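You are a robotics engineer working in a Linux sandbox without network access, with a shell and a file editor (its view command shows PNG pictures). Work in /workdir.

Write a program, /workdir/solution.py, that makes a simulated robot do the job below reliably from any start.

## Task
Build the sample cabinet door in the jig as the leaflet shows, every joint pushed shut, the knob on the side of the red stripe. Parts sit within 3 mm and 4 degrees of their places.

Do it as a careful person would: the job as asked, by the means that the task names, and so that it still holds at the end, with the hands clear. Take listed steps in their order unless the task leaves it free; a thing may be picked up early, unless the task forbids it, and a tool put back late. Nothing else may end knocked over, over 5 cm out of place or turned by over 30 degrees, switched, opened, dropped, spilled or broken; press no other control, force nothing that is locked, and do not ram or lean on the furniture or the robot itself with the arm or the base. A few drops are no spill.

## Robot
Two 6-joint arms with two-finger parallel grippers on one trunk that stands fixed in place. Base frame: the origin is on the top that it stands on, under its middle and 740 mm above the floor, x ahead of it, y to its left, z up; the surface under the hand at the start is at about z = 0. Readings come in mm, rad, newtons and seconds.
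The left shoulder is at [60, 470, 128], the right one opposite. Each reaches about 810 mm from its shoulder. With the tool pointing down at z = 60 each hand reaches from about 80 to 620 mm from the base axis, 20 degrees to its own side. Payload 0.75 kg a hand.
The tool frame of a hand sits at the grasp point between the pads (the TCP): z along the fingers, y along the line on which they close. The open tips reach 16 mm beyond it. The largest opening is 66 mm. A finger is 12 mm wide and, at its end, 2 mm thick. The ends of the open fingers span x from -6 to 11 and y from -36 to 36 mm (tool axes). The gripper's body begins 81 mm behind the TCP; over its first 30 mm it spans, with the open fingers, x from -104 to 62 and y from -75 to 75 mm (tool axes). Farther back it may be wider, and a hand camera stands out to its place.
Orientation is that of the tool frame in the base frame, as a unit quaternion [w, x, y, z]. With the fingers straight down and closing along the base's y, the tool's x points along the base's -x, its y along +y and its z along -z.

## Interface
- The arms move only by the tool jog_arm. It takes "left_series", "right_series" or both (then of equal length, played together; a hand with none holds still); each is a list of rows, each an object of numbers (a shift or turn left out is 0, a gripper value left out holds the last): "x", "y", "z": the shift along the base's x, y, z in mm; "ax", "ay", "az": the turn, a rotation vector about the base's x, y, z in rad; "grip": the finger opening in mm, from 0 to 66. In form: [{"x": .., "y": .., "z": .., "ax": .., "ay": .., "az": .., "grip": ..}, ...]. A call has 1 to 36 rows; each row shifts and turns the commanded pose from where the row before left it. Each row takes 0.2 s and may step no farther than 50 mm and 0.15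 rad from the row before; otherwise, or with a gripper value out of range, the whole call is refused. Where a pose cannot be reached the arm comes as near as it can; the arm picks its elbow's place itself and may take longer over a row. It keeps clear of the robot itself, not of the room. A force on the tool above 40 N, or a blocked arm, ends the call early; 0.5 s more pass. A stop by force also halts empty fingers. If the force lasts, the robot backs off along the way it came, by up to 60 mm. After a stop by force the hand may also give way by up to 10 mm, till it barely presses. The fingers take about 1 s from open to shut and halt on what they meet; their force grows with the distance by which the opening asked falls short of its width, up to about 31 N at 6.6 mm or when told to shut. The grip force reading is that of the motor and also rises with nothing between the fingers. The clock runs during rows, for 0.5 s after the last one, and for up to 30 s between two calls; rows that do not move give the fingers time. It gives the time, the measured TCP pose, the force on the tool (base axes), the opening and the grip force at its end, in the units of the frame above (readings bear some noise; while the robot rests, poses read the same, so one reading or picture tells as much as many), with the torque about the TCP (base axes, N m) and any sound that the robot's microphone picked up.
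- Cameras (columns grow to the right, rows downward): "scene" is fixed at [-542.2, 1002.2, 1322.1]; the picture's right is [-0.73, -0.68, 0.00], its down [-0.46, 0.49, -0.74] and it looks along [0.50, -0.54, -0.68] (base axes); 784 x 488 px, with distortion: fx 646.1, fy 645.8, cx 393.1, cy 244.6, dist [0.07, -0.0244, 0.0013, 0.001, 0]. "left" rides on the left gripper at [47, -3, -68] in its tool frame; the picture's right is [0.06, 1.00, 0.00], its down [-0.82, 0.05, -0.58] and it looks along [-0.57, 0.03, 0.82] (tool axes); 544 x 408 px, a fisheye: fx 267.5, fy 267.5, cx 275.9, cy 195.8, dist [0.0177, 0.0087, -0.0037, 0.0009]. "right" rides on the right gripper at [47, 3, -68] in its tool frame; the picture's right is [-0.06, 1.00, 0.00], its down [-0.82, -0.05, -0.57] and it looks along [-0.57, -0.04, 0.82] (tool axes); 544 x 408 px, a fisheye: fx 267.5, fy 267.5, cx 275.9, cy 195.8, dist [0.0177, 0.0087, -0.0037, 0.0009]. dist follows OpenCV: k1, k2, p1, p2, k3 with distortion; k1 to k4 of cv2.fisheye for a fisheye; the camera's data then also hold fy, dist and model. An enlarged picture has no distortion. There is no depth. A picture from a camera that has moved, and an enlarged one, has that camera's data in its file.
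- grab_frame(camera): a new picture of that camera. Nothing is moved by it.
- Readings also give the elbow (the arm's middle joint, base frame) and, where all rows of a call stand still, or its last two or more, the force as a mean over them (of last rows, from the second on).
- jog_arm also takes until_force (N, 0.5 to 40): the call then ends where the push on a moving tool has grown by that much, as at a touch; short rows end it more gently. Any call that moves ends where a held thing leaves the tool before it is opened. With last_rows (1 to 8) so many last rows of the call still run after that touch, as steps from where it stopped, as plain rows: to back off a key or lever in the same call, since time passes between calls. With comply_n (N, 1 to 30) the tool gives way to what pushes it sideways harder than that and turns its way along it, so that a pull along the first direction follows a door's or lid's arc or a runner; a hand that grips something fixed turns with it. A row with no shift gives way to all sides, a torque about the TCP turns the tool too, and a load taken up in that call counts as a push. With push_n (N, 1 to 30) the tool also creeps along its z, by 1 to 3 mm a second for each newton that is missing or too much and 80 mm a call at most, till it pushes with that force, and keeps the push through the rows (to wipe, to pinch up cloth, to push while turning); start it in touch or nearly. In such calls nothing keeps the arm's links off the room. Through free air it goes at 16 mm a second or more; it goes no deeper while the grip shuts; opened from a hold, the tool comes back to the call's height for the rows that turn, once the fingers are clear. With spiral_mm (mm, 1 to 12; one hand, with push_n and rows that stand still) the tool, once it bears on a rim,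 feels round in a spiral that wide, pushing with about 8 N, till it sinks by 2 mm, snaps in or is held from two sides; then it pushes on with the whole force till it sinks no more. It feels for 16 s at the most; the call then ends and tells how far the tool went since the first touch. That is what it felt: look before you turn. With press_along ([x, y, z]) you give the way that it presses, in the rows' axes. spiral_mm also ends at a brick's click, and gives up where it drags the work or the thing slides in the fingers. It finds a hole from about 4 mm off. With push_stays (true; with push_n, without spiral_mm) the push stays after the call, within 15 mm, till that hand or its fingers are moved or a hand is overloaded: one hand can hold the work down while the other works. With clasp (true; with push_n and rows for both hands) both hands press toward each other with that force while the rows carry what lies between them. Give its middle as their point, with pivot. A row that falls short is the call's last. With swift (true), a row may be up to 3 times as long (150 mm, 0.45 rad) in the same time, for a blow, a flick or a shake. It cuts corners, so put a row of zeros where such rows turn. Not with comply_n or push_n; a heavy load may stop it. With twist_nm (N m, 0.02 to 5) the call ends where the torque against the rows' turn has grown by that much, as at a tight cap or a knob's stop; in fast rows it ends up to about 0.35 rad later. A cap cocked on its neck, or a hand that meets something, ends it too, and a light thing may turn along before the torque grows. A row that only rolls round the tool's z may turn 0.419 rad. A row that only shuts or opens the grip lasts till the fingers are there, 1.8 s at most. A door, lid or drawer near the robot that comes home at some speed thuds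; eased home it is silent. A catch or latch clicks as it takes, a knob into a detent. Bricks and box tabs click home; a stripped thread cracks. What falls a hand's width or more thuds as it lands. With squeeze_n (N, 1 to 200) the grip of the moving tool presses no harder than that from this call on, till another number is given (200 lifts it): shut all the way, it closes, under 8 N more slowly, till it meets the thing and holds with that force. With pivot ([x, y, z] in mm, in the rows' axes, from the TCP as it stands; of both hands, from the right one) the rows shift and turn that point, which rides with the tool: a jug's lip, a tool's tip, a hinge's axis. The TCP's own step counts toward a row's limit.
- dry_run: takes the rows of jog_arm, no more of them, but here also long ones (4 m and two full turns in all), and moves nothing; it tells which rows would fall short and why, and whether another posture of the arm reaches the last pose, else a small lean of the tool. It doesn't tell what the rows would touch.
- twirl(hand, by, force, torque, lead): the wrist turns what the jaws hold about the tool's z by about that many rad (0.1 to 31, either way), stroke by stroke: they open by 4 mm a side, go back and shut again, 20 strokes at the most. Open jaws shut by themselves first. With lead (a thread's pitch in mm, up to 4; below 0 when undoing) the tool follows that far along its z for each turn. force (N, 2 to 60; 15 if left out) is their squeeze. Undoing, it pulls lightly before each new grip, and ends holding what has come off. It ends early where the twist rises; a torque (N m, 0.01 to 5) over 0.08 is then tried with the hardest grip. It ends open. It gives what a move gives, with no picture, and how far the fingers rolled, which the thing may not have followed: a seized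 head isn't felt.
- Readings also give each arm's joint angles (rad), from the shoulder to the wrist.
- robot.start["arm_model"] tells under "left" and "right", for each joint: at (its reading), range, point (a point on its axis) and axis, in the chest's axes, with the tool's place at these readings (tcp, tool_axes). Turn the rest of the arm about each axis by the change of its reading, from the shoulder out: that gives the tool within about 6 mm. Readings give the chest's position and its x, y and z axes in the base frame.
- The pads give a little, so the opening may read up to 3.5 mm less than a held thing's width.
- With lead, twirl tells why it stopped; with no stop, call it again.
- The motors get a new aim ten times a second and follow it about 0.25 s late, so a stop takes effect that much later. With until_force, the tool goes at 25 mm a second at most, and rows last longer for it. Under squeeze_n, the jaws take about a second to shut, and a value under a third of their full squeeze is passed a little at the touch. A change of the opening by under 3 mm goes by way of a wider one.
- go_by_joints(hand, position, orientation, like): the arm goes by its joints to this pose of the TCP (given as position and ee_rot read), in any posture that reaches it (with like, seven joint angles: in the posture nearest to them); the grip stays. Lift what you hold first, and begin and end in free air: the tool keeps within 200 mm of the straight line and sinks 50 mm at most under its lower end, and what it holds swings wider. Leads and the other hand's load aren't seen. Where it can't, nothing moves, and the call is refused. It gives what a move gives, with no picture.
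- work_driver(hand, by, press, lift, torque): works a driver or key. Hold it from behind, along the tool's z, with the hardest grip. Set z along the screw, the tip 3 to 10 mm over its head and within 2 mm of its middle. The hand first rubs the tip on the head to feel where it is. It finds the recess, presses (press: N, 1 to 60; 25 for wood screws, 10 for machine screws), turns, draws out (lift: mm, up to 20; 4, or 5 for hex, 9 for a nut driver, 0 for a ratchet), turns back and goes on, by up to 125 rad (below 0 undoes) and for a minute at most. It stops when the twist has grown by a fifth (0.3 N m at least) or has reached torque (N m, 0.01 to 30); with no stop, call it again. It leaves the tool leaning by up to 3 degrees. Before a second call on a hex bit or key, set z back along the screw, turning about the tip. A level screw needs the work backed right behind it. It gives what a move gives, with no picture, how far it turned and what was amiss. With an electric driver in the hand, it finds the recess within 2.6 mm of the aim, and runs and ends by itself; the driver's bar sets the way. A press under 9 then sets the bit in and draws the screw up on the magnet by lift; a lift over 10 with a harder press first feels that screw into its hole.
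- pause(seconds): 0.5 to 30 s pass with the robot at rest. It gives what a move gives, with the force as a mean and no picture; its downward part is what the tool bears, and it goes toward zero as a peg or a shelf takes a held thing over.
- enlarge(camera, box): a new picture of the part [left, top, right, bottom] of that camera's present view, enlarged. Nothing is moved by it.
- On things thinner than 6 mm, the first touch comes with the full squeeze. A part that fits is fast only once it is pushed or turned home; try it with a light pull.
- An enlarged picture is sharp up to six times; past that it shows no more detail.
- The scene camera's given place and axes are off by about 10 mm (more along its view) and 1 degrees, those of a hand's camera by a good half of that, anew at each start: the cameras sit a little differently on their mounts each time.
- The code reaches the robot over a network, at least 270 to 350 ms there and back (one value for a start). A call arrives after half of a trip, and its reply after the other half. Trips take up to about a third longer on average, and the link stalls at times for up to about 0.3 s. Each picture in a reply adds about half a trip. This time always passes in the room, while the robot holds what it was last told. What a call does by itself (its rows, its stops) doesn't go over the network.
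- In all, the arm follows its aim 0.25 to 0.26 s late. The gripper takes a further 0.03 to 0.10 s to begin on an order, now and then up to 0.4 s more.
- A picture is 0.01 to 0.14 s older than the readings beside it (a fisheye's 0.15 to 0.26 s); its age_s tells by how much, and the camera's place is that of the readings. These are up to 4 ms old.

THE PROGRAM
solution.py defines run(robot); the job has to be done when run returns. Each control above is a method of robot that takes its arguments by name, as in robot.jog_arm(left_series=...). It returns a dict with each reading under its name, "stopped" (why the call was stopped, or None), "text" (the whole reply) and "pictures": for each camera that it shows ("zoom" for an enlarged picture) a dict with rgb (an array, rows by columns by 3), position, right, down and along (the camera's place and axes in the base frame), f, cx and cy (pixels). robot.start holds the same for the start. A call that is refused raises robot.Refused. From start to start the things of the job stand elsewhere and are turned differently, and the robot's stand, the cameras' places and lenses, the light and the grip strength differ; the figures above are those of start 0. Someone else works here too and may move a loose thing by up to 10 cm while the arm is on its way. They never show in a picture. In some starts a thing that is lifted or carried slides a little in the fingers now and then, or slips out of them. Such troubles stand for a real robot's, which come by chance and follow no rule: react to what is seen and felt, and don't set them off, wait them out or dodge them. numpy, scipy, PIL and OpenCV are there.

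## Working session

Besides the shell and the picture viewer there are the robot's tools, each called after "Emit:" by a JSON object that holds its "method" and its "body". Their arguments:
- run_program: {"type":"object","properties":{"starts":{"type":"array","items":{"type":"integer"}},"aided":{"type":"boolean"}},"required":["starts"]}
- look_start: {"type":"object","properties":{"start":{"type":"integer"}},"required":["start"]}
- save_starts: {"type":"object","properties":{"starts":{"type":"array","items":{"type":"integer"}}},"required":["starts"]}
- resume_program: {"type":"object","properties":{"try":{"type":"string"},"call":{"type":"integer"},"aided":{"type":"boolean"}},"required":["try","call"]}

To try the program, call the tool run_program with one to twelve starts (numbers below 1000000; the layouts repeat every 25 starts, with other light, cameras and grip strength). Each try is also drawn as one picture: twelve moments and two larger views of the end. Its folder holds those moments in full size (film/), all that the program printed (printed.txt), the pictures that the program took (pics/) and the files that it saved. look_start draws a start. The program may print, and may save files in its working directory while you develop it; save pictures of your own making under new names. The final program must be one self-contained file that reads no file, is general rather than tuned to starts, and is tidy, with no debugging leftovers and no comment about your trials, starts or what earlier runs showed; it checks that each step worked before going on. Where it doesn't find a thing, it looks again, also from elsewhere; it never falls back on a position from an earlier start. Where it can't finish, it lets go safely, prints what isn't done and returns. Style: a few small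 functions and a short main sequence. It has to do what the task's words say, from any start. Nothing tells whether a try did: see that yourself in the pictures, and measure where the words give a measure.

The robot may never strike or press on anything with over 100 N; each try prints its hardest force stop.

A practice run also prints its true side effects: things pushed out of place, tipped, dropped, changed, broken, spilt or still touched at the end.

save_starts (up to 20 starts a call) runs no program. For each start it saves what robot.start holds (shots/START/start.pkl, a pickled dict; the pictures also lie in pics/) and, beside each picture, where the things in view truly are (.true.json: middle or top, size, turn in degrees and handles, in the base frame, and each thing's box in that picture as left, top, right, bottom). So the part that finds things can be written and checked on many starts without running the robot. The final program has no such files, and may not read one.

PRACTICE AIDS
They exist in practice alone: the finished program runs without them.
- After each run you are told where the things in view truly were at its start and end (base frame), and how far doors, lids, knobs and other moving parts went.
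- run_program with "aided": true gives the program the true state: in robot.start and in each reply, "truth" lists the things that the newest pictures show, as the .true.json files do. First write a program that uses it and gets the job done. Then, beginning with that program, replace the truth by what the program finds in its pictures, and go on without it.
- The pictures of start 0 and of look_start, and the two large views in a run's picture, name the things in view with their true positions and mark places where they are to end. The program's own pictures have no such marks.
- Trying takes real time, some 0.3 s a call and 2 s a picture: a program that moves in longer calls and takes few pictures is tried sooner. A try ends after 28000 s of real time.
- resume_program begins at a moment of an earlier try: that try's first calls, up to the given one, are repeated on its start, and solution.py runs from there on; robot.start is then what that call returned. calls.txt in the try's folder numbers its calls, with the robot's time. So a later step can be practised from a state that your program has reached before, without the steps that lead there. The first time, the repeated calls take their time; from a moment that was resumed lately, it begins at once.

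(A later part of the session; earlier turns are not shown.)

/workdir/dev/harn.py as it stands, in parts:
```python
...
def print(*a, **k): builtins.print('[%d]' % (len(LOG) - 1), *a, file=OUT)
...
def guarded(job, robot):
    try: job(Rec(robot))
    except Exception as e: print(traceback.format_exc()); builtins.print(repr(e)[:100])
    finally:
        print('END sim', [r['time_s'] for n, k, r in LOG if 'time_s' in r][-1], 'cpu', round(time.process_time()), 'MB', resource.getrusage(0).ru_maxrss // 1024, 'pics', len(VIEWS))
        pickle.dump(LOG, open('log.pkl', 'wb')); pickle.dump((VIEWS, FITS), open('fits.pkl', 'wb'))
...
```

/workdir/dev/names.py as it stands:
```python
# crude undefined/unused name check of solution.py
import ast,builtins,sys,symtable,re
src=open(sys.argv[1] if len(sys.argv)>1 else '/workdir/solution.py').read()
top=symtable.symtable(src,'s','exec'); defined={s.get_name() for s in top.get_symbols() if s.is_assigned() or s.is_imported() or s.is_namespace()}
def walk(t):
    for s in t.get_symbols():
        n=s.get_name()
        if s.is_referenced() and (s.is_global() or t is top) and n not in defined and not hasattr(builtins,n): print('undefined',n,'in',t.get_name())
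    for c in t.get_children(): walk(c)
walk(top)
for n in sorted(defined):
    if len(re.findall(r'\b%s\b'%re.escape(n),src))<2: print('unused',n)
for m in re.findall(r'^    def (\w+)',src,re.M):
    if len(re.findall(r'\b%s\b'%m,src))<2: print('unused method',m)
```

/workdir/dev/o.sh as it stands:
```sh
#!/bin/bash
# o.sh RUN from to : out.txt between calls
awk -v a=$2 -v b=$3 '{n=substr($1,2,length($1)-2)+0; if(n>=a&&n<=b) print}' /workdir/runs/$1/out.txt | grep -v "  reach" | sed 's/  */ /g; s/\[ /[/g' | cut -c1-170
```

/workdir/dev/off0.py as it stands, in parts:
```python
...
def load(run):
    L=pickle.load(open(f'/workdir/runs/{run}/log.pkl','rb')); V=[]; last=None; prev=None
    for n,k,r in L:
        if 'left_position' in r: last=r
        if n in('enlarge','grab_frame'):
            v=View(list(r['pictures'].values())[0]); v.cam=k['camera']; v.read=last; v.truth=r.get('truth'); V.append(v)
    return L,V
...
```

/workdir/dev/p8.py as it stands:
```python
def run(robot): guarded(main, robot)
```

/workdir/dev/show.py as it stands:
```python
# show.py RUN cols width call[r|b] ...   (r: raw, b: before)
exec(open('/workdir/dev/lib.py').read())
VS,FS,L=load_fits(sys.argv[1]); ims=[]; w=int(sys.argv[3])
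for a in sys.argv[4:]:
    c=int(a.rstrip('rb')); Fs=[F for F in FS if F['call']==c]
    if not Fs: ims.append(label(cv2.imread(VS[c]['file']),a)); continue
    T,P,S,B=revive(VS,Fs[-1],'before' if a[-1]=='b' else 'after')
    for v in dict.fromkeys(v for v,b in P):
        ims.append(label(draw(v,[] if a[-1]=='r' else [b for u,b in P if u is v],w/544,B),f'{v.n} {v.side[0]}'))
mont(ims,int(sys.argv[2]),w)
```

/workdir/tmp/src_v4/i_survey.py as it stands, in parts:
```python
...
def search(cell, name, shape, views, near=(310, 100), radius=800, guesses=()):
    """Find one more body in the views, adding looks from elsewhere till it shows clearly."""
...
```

```bash
cd /workdir && dev/o.sh 017_start111 412 470 | grep -E "grip|sight|pick|find"; python dev/show.py 017_start111 4 400 207 209 281 283 354 356; python - <<'E'
import pickle,glob,numpy as np
for run,a,b in (('017_start111',219,222),('017_start111',291,294)):
    L=pickle.load(open(f'/workdir/runs/{run}/log.pkl','rb'))
    for i in range(a,b+1):
        n,k,r=L[i]; print(i,n,len(k.get('left_series',[])),r['left_position'],r['left_opening'],r['left_finger_force'],r['left_force'],r['time_s'], [x for x in r if 'sound' in x and print(r[x])])
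print(L[294][2]['text'])
E
```

```text
[428] fit sight end rail 0.69 0.64 [-2.4 6.2 0.1 -0.6 0.2 -1. ]
[430] fit sight end rail 0.68 0.64 [0.1 0.2 0.3 -0.1 0.1 -0.4]
[441] grip left 40 39.3 [-0.06 -0.15 -0.94 -0. -0. 0. ] [0. 0. 0.] [0. 0.97 0.26]
[443] fit pick end rail 0.68 0.66 [0.2 -0. -0.1 0.9 -0.1 0.2]
[447] fit find_in_hand end rail 0.73 0.71 [-0.2 -1. -5.1 2.2 -0.1 0.1]
[450] fit sight end rail 0.71 0.71 [-5.3 -0.2 -2.3 -0.2 -0.8 -0.5]
[453] fit sight end rail 0.72 0.71 [0.2 0.3 0.1 -0. 0. 0.1]
219 jog_arm 3 [19.6, 227.6, 11.3] 49.9 0.0 [-1.5, -0.8, 5.1] 583.0 []
220 jog_arm 2 [20.3, 227.3, 11.4] 49.9 0.1 [-0.5, -2.5, -1.0] 584.2 []
221 jog_arm 2 [20.1, 227.4, 11.4] 39.3 24.8 [-1.1, -3.2, 0.5] 586.1 []
222 jog_arm 20 [18.5, 223.7, 95.0] 0.0 19.3 [0.9, 0.4, 5.4] 589.0 []
291 jog_arm 3 [26.4, 225.2, 14.8] 50.2 0.0 [0.2, -1.4, 5.7] 803.8 []
292 jog_arm 2 [25.9, 225.5, 14.4] 50.2 0.0 [1.5, 3.7, -2.5] 805.1 []
293 jog_arm 2 [25.9, 225.4, 14.7] 39.1 24.9 [-0.2, 2.5, -0.2] 806.9 []
294 jog_arm 20 [22.4, 221.8, 122.5] 0.0 19.9 [1.6, -0.1, 6.7] 810.3 []
time_s: 810.3
left_position: [22.4, 221.8, 122.5]
left_ee_rot: [-0.007, 0.943, 0.333, -0.009]
left_force: [1.6, -0.1, 6.7]
left_moment: [0.32, 0.06, 0.0]
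left_opening: 0.0
left_finger_force: 19.9
left_joint angles: [1.702, -0.284, 0.0, 2.232, 0.024, 1.199, -0.77]
left_elbow: [62.7, 497.1, 433.9]
right_position: [297.4, -396.0, 376.0]
right_ee_rot: [0.267, -0.145, 0.952, 0.043]
right_force: [1.1, -1.9, 1.3]
right_moment: [0.04, 0.16, 0.07]
right_opening: 66.3
right_finger_force: 0.0
right_joint angles: [0.297, -0.606, 0.0, 1.698, 0.007, 1.501, -0.003]
right_elbow: [-55.1, -506.2, 408.1]
left joints allow a turn about the tool's z of: [2.269, -3.84]
chest position: [0.0, -0.0, 127.9]
chest axes: [[1.0, 0.0, 0.0], [0.0, 1.0, 0.0], [0.0, 0.0, 1.0]]
stopped in row 13 (left hand): the held thing left the tool; the commanded pose is now the measured one
```

View /workdir/tmp/v.png

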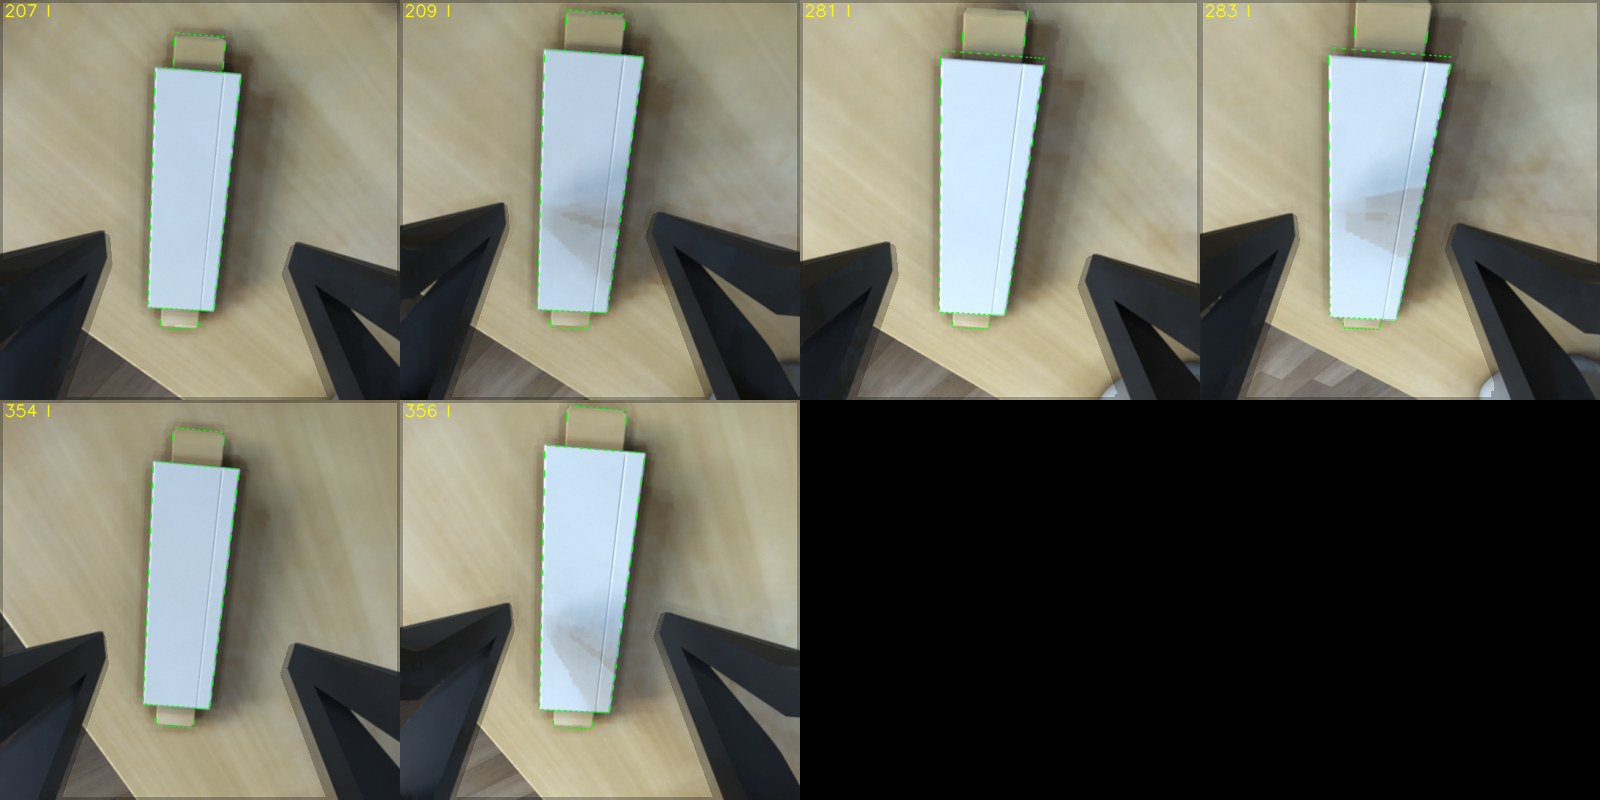

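```bash
cd /workdir && cat > tmp/t41.py <<'E'
import re,glob,pickle,sys,numpy as np
for d in sorted(x for a in sys.argv[1:] for x in glob.glob('/workdir/runs/'+a)):
    L=pickle.load(open(d+'/log.pkl','rb')); lines=[re.sub(r'\s+',' ',l) for l in open(d+'/out.txt') if '  reach' not in l]
    out=[]
    for i,l in enumerate(lines):
        w=l.split()
        if len(w)>2 and w[1]=='grip':
            c=int(w[0][1:-1]); side=w[2]; r=L[c][2]; z=r[side+'_position'][2]
            if z>200: continue
            name=re.search(r'sight (\D+) ',lines[i-1]).group(1)
            v=[float(x) for x in re.findall(r'-?\d+\.?\d*',l)]
            slip='slipped' in ' '.join(lines[i+1:i+3])
            out.append('%d %s %s w%s z%.1f F%.0f->%s%s'%(c,side[0],name[:3],w[3],v[5],r[side+'_finger_force'],L[c+1][2].get(side+'_opening'),' SLIP' if slip else ''))
    print(d[-12:],' | '.join(o for o in out if 'w40' in o or 'SLIP' in o))
E
python tmp/t41.py '015*' '016*' '017*'; cat dev/slides.py
```

```text
/015_start13 
/015_start22 231 r pla w19 z-0.0 F33->0.0 SLIP
s/015_start3 261 l end w40 z-0.2 F21->39.3 | 375 l end w40 z-1.2 F21->39.1 | 462 l mid w40 z0.4 F21->39.4
s/015_start9 173 l end w40 z0.6 F33->38.9 | 271 l end w40 z-0.1 F33->38.9 | 390 l mid w40 z0.4 F33->39.0
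016_start100 269 l end w40 z-0.7 F25->None | 364 r end w40 z-0.6 F25->None | 459 l mid w40 z-2.2 F25->None
016_start101 185 r end w40 z3.0 F33->None | 365 l mid w40 z-0.1 F33->None
016_start102 159 l end w40 z-0.7 F27->None | 255 l end w40 z-1.4 F27->None | 311 r mid w40 z1.9 F26->None
016_start103 261 l end w40 z1.1 F33->None | 357 l end w40 z-1.9 F33->None | 425 l mid w40 z-0.1 F33->None | 840 r end w40 z1.6 F33->None
016_start104 153 l end w40 z0.8 F33->None | 242 l end w40 z0.9 F33->None | 325 l mid w40 z0.1 F33->None
016_start105 223 r end w40 z0.8 F33->None | 316 l end w40 z0.8 F33->None | 420 l mid w40 z-0.5 F32->None
016_start106 212 l end w40 z3.4 F23->None | 319 l mid w40 z0.3 F22->None | 350 l end w40 z-0.8 F22->None | 414 l mid w40 z-0.2 F22->None
016_start107 207 r end w40 z0.9 F22->None | 312 l end w40 z0.3 F23->None | 415 l mid w40 z0.2 F23->None
016_start108 287 r end w40 z-1.4 F28->None | 377 l end w40 z0.8 F28->None | 476 l mid w40 z1.9 F28->None
016_start109 241 l end w40 z0.2 F33->None | 326 l end w40 z-0.5 F33->None | 407 l mid w40 z0.2 F33->None
016_start110 576 l mid w40 z-0.1 F24->None
016_start111 195 l end w40 z-0.2 F24->None | 293 l end w40 z-0.2 F25->None | 378 l mid w40 z-0.9 F25->None
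017_start105 183 l end w40 z-0.4 F33->0.2 SLIP | 262 r end w40 z-2.3 F33->38.9 | 360 l end w40 z-2.0 F34->39.0 | 461 l mid w40 z-0.7 F33->39.2
017_start106 198 l end w40 z-0.8 F22->39.2 | 294 l mid w40 z-0.5 F22->39.1 | 334 l end w40 z-1.3 F22->39.2 | 398 l mid w40 z-2.6 F22->39.6
017_start109 166 l end w40 z-1.2 F33->39.4 | 264 l end w40 z-2.4 F33->38.9 | 398 l mid w40 z-0.4 F33->38.9
017_start111 156 l end w40 z-1.2 F25->39.4 | 221 l end w40 z-1.1 F25->0.0 SLIP | 293 l end w40 z-0.5 F25->0.0 SLIP | 367 l end w40 z-0.8 F25->0.0 SLIP | 441 l end w40 z-0.9 F25->39.3 | 542 l mid w40 z-1.1 F25->39.5
# slides.py RUN... : jumps of the held part's true centre in the tool frame
exec(open('/workdir/dev/lib.py').read())
for run in sys.argv[1:]:
    L=pickle.load(open(rundir(run)+'/log.pkl','rb')); cell=restore(run,cks(run)[0])[0]; last={}; n=0
    for i,(name,k,r) in enumerate(L):
        if name!='jog_arm': continue
        for a in cell.arms:
            op=r[a.side+'_opening']; ff=r[a.side+'_finger_force']
            if not (3<op<45 and ff>8):
                o=last.pop(a.side,None)
                if o is not None and op<3: print(run[-3:],i,a.side,o[0],'LOST; gripped at',o[3])
                continue
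            T=a.tool(read_joints(a.side,r))@shift(*CONTACT)
            c=[(norm(T[:3,3]-t['centre']),t) for t in r.get('truth') or [] if ('panel' in t['name'])==(op<8) and 'holder' not in t['name'] and any(w in t['name'] for w in ('rail','stile','panel'))]
            o=last.get(a.side)
            if o: c=[(norm(carry(T,o[1])-t['centre']),t) for d,t in c if t['name']==o[0]]
            if not c: continue
            d,t=min(c,key=lambda x:x[0])
            if d>90: continue
            p=carry(inv(T),np.array(t['centre'],float)); n+=o is None
            if o and norm((p-o[1])[[0,2]])>5.5: print(run[-3:],o[2],'->',i,a.side,t['name'],'jump',(p-o[1]).round(),'world',(T[:3,:3]@(p-o[1])).round(),'gripped at',o[3],'rows',len(k.get(a.side+'_series',[])),'z',T[2,3].round())
            last[a.side]=t['name'],p,i,o[3] if o else i
    print(run,'grips',n)
```

```bash
cd /workdir && python dev/slides.py 017_start105 017_start106 017_start109 017_start111; grep -n -A12 "^def pick" tmp/src_v3/k_skills.py; cat xk.sh dev/x2.py mk.sh; python - <<'E'
import pickle
for run in ('016_start111','017_start111','017_start105'):
    L=pickle.load(open(f'/workdir/runs/{run}/log.pkl','rb'))
    print(run,[(i,k,r[k]) for i,(n,kk,r) in enumerate(L) for k in r if 'sound' in k or 'heard' in k][:10], {l for n,k,r in L for l in r.get('text','').split('\n') if 'thud' in l or 'sound' in l})
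E
```

```text
105 84 -> 85 left knob stile jump [-15.   1.   1.] world [-11.  10.  -0.] gripped at 81 rows 22 z 95.0
105 184 left end rail LOST; gripped at 183
105 263 -> 265 right end rail jump [-2. -9. -6.] world [-8.  7.  2.] gripped at 262 rows 20 z 345.0
105 301 -> 302 left end rail jump [-2. -2.  6.] world [-2. -2. -6.] gripped at 296 rows 15 z 183.0
105 365 -> 366 left end rail jump [  8. -11.  -3.] world [-13.  -4.   0.] gripped at 360 rows 22 z 242.0
105 366 -> 367 left end rail jump [-11.   0.  -1.] world [-9. -5.  3.] gripped at 360 rows 22 z 335.0
105 401 -> 402 right end rail jump [6. 9. 5.] world [-9. -5. -6.] gripped at 397 rows 23 z 181.0
105 498 -> 499 right middle rail jump [ 2. 11.  7.] world [-11.   0.  -8.] gripped at 494 rows 28 z 181.0
105 560 -> 562 right door panel jump [ 6. -9. -2.] world [-10.  -5.  -0.] gripped at 559 rows 22 z 382.0
105 562 -> 563 right door panel jump [-10.  -5.   7.] world [ -5.  -6. -11.] gripped at 559 rows 22 z 340.0
105 666 -> 668 right door panel jump [ 7. -5.  2.] world [-5. -0. -7.] gripped at 665 rows 21 z 409.0
105 693 -> 694 left door panel jump [-8.  5. -1.] world [-5.  8. -1.] gripped at 688 rows 18 z 343.0
105 784 -> 785 left knob stile jump [-8.  3. -1.] world [-3.  8. -2.] gripped at 781 rows 19 z 260.0
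017_start105 grips 13
106 234 -> 235 right end rail jump [ 5. -3.  5.] world [ 3. -4. -6.] gripped at 230 rows 19 z 183.0
017_start106 grips 11
109 167 -> 169 left end rail jump [-2.  1.  6.] world [ 1. -3. -5.] gripped at 166 rows 21 z 214.0
017_start109 grips 12
111 161 -> 162 left end rail jump [-6. -3.  5.] world [-0.  3. -8.] gripped at 156 rows 34 z 170.0
111 222 left end rail LOST; gripped at 221
111 294 left end rail LOST; gripped at 293
111 368 left end rail LOST; gripped at 367
111 442 -> 444 left end rail jump [-6. -3. -1.] world [ 5. -5.  0.] gripped at 441 rows 19 z 261.0
111 543 -> 545 left middle rail jump [7. 4. 6.] world [7. 7. 0.] gripped at 542 rows 25 z 344.0
111 638 -> 639 right door panel jump [-4.  0.  7.] world [ 0.  0. -8.] gripped at 610 rows 3 z 289.0
111 806 -> 807 left door panel jump [-7.  4. -2.] world [ 7.  1. -3.] gripped at 802 rows 21 z 387.0
111 807 -> 808 left door panel jump [6. 7. 4.] world [ 7.  4. -5.] gripped at 802 rows 21 z 342.0
017_start111 grips 12
65:def pick(cell, part, joints):
66-    """Lift a part with the hand and grip that lead most easily to one of the joints."""
67-    cost, arm, k = best_pick(cell, part, joints)
68-    if cost >= NEVER:
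69-        raise Failed("there is no room to grip the %s" % part.name)
70-    cell.home(arm.other)
71-    close_on(cell, arm, part, *[a[k] for a in catalogue(part.shape)])
72-    arm.slide(shift(z=LIFT) @ arm.tool(), 8)
73-    return arm
74-
75-
76-def hand_over(cell, giver, costs):
77-    """Pass the part to the other hand, with the grip that costs least."""
#!/bin/bash
# xk.sh RUN CALL files...
cd /workdir; R=$1; C=$2; shift 2; ./mk.sh src/*.py dev/harn.py dev/x0.py "$@"; echo "RUN, CALL = '$R', $C" >> solution.py
def job(robot):
    cell, door, parts, arm, joint = restore(robot, RUN, CALL)
    joint = Joint(door[0].pose @ shift(z=112), 16, 0); canon(arm, joint.pose); part = arm.load
    arm.goal = arm.q
    tip = lambda: carry(inv(joint.pose) @ part.pose, [0, 0, -76]) + [0, 0, 76]
    for mode in ('open', 'closed', 'plain') * 3:
        x0 = RANDOM.uniform(-8, 8, 2)
        arm.slide(at(joint, *(x0 + RANDOM.normal(0, 4, 2)), 60) @ arm.grasp)
        arm.reach(at(joint, *x0, 54) @ arm.grasp, 1.5)
        off = np.zeros(2); E = []; arm.goal = arm.q; last = at(joint, *x0, 54)
        for h in np.arange(51, 27, -3.0):
            e = tip()[:2] - x0
            if mode != 'open': off -= 0.6 * e * (abs(e) > 0.25)
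            T = at(joint, *(x0 + off), h)
            if mode == 'plain':
                s = step_between(last @ arm.grasp, T @ arm.grasp); arm.jog([dict(zip(ROW_KEYS, map(float, s / 3)))] * 3)
                arm.aim = inverse(arm.side, stepped(forward(arm.side, arm.aim), s))
            else: arm.follow(list(arm.solve(np.array(between(last, T, 3)) @ arm.grasp)), True)
            last = T; E.append(tip() - [*x0, h])
        print(mode, *np.round(E, 1).T, sep='\n    ')
def run(robot): guarded(job, robot)
#!/bin/bash
cd /workdir; cat "$@" > solution.py
016_start111 [] set()
017_start111 [] set()
017_start105 [] set()
```

```bash
cd /workdir && python - <<'E'
import pickle
L=pickle.load(open('/workdir/runs/017_start111/log.pkl','rb'))
for i in (209,220,221,222,223,224,225,293,294,295,296,367,368,369,370,441,442):
    n,k,r=L[i]; print(i,n,r.get('time_s'),r.get('left_position'),[(t['centre'],t['tilt'],t['yaw']) for t in r.get('truth') or [] if 'end rail' in t['name'] and t['centre'][0]<100])
E
cat dev/x0.py | head -20; ls runs/017_start111 | head -30
```

```text
209 enlarge None None [([26.0, 228.0, 10.0], 90, -53.0)]
220 jog_arm 584.2 [20.3, 227.3, 11.4] [([26.0, 228.0, 10.0], 90, -53.0)]
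221 jog_arm 586.1 [20.1, 227.4, 11.4] [([26.0, 228.0, 10.0], 90, -53.0)]
222 jog_arm 589.0 [18.5, 223.7, 95.0] [([29.0, 224.0, 10.0], 90, -54.0)]
223 jog_arm 590.3 [18.5, 223.8, 94.7] [([29.0, 224.0, 10.0], 90, -54.0)]
224 jog_arm 592.9 [18.6, 223.6, 94.7] [([29.0, 224.0, 10.0], 90, -54.0)]
225 jog_arm 595.7 [3.8, 215.5, 156.5] [([29.0, 224.0, 10.0], 90, -54.0)]
293 jog_arm 806.9 [25.9, 225.4, 14.7] [([28.0, 225.0, 10.0], 90, -53.0)]
294 jog_arm 810.3 [22.4, 221.8, 122.5] [([17.0, 241.0, 10.0], 90, -33.0)]
295 jog_arm 811.5 [22.3, 222.1, 121.4] [([17.0, 241.0, 10.0], 90, -33.0)]
296 jog_arm 813.8 [22.2, 222.0, 121.4] [([17.0, 241.0, 10.0], 90, -33.0)]
367 jog_arm 1036.3 [10.7, 239.5, 11.1] [([16.0, 241.0, 10.0], 90, -33.0)]
368 jog_arm 1038.8 [8.3, 236.9, 76.4] [([15.0, 242.0, 10.0], 90, -33.0)]
369 jog_arm 1040.0 [8.2, 237.1, 75.7] [([15.0, 242.0, 10.0], 90, -33.0)]
370 jog_arm 1042.2 [8.3, 237.0, 75.7] [([15.0, 242.0, 10.0], 90, -33.0)]
441 jog_arm 1271.3 [9.5, 241.1, 11.3] [([15.0, 242.0, 10.0], 90, -33.0)]
442 jog_arm 1276.1 [6.9, 237.7, 179.0] [([18.0, 243.0, 178.0], 90, -33.0)]
def at(joint, x=0, y=0, z=0, lean=0, tilt=0, pivot=(0, 0, 0), yaw=0):
    P = shift(*pivot)
    return joint.pose @ shift(x, y, z) @ P @ turn(X, lean) @ turn(Y, tilt) @ turn(Z, yaw) @ inv(P)

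def go_path(arm, joint, poses, tag):
    st = arm.follow(list(arm.solve(np.array(poses) @ arm.grasp)))
    print('   ', tag, rel(joint.pose, arm.load), force(arm), st or '')
    return st

def between(A, B, n):
    s = step_between(A, B); return [stepped(A, s * (k + 1) / n) for k in range(n)]

def hover(cell, arm, joint, door):
    cell.go(arm, arm.solve(shift(z=joint.entry + HOVER) @ joint.pose @ arm.grasp))
    measure(cell, arm, door, [1.05], 3, 0.04)
    arm.reach(shift(z=joint.entry + 8) @ joint.pose @ arm.grasp)
    measure(cell, arm, door, [None, 2.6], 1, 0.01)

def placed(cell, arm, part, joint, door):
    view = cell.snap(arm.other, part.corners)
calls.txt
ck_137.pkl
ck_160.pkl
ck_162.pkl
ck_204.pkl
ck_278.pkl
ck_350.pkl
ck_424.pkl
ck_443.pkl
ck_480.pkl
ck_523.pkl
ck_544.pkl
ck_546.pkl
ck_589.pkl
ck_612.pkl
ck_614.pkl
ck_68.pkl
ck_750.pkl
ck_781.pkl
ck_808.pkl
ck_87.pkl
ck_88.pkl
ck_882.pkl
ck_899.pkl
ck_900.pkl
film
film.png
fits.pkl
log.pkl
out.txt
```

```bash
cd /workdir && sed -n 218,224p runs/017_start111/calls.txt | cut -c1-150; cat > dev/x3.py <<'E'
def job(robot):
    def rail(r): return [(t['centre'], t['tilt'], t['yaw']) for t in r.get('truth') or [] if 'end rail' in t['name'] and t['centre'][0] < 120]
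    def jog(rows, tag=''):
        r = robot.jog_arm(left_series=rows); print(tag, r['left_position'], r['left_opening'], rail(r), r['stopped']); return r
    for k in range(12):
        r = jog([{'z': 8.0}], 'step')
        if r['left_opening'] < 3: return
    robot.enlarge(camera='left', box=[130, 40, 420, 330])
    for row in (10.0, 20.0, 30.0, 45.0):
        for k in range(2):
            n = int(90 / row)
            r = jog([{'z': row}] * n + [{}] + [{'z': -row}] * n, 'updown %s' % row)
            if r['left_opening'] < 3: return
    jog([{'z': -8.0}] * 12, 'down')
    for k in range(8):
        jog([{'grip': 50.0}, {}]); jog([{'grip': 0.0}, {}])
        r = jog([{'z': 10.0}] * 17, 'lift')
        if r['left_opening'] < 3: return
        jog([{'z': -10.0}] * 17, 'down')
def run(robot): guarded(job, robot)
E
./mk.sh src/*.py dev/harn.py dev/x3.py
```

```text
218 581.6 s jog_arm
219 583.0 s jog_arm
220 584.2 s jog_arm
221 586.1 s jog_arm
222 589.0 s jog_arm
223 590.3 s jog_arm
224 592.9 s jog_arm
```

Emit:
{"method": "resume_program", "body": {"try": "017_start111", "call": 221, "aided": true}}

```text
start 111: the program ran to its end; ended at 593 s after 6 calls; force stops 0; side effects: none; picture: runs/018_start111/film.png
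truly, at the start (base frame, mm): plain stile middle [457.0, 7.0, 20.0], turned -99.0 degrees; knob stile middle [186.0, 26.0, 20.0], turned -98.0 degrees; end rail middle [517.0, 260.0, 10.0], turned -28.0 degrees; end rail middle [26.0, 228.0, 10.0], turned -53.0 degrees; middle rail middle [233.0, 227.0, 10.0], turned 98.0 degrees; door panel middle [214.0, -287.0, 72.0], turned -123.0 degrees; door panel middle [290.0, -335.0, 72.0], turned -123.0 degrees; rail holder middle [325.0, 320.0, 12.0], turned -90.0 degrees; panel holder middle [254.0, -312.0, 13.0], turned -123.0 degrees; door leaflet middle [605.0, -75.0, 133.0], turned -89.0 degrees; seedling plug middle [305.0, -489.0, 33.0], turned 10.0 degrees; dome middle [385.0, -489.0, 18.0], turned 180.0 degrees; plant basket middle [225.0, -489.0, 25.0], turned -90.0 degrees
truly, at the end (base frame, mm): plain stile middle [310.0, 29.0, 32.0], turned -90.0 degrees; knob stile middle [186.0, 26.0, 20.0], turned -98.0 degrees; end rail middle [311.0, 159.0, 112.0], turned -90.0 degrees; end rail middle [32.0, 227.0, 10.0], turned -52.0 degrees; middle rail middle [233.0, 227.0, 10.0], turned 98.0 degrees; door panel middle [214.0, -287.0, 72.0], turned -123.0 degrees; door panel middle [290.0, -335.0, 72.0], turned -123.0 degrees; rail holder middle [325.0, 320.0, 12.0], turned -90.0 degrees; seedling plug middle [305.0, -489.0, 33.0], turned 10.0 degrees; plant basket middle [225.0, -489.0, 25.0], turned -90.0 degrees; panel holder middle [254.0, -312.0, 13.0], turned -123.0 degrees; dome middle [385.0, -489.0, 18.0], turned 180.0 degrees; seedling plug middle [305.0, -572.0, 33.0], turned -40.0 degrees; dome middle [385.0, -572.0, 18.0], turned 180.0 degrees; seedling plug middle [305.0, -655.0, 33.0],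 turned -90.0 degrees; dome middle [385.0, -655.0, 18.0], turned 180.0 degrees
```

```bash
cd /workdir && cat runs/018_start111/out.txt | cut -c1-200
```

```text
[1] step [21.4, 230.5, 14.1] 39.2 [([28.0, 231.0, 12.0], 91, -53.0)] None
[2] step [21.4, 231.3, 21.5] 39.2 [([28.0, 232.0, 20.0], 91, -53.0)] None
[3] step [20.3, 230.3, 30.1] 39.2 [([28.0, 231.0, 28.0], 91, -53.0)] None
[4] step [20.7, 230.2, 37.4] 39.2 [([28.0, 231.0, 36.0], 91, -53.0)] None
[5] step [20.4, 229.8, 46.0] 40.2 [([28.0, 231.0, 41.0], 91, -54.0)] None
[6] STOP stopped in row 1 (left hand): the held thing left the tool; the commanded pose is now the measured one
[6] step [20.3, 227.9, 51.3] 0.0 [([32.0, 227.0, 10.0], 90, -52.0)] stopped in row 1 (left hand): the held thing left the tool; the commanded pose is now the measured one
[6] END sim 592.5 cpu 1 MB 366 pics 0
```

```bash
cd /workdir && sed -i 's/>5.5: print/>14: print/' dev/slides.py && python dev/slides.py $(ls runs | grep ^016) 2>&1 | cut -c1-150 | head -60
```

```text
016_start100 grips 16
016_start101 grips 14
016_start102 grips 10
016_start103 grips 18
016_start104 grips 10
105 86 -> 87 left knob stile jump [-15.  -1.   1.] world [-10.  11.  -1.] gripped at 83 rows 26 z 91.0
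105 355 -> 356 right end rail jump [14.  6.  2.] world [-15.  -1.  -6.] gripped at 350 rows 26 z 247.0
016_start105 grips 12
016_start106 grips 9
107 450 -> 451 right middle rail jump [12.  3.  8.] world [ -3. -10. -11.] gripped at 445 rows 26 z 179.0
016_start107 grips 9
016_start108 grips 16
109 604 -> 606 right door panel jump [-15.   0.  59.] world [  1.  -0. -60.] gripped at 604 rows 11 z 141.0
109 606 -> 607 right door panel jump [37. -0. -2.] world [  2.  -7. -36.] gripped at 604 rows 21 z 415.0
109 637 -> 638 left door panel jump [12. -4. 10.] world [  4. -14.  -7.] gripped at 626 rows 0 z 325.0
109 660 -> 663 left door panel jump [  1.   0. -17.] world [-0.  4. 17.] gripped at 626 rows 0 z 322.0
016_start109 grips 10
016_start110 grips 12
111 89 -> 91 right plain stile jump [-7.  1. 21.] world [  0.  -1. -22.] gripped at 89 rows 11 z 88.0
016_start111 grips 12
```

```bash
cd /workdir && ./mk.sh src/*.py dev/harn.py dev/p8.py && python dev/names.py
```

```text
unused restore
unused method __getattr__
unused method persistent_id
```

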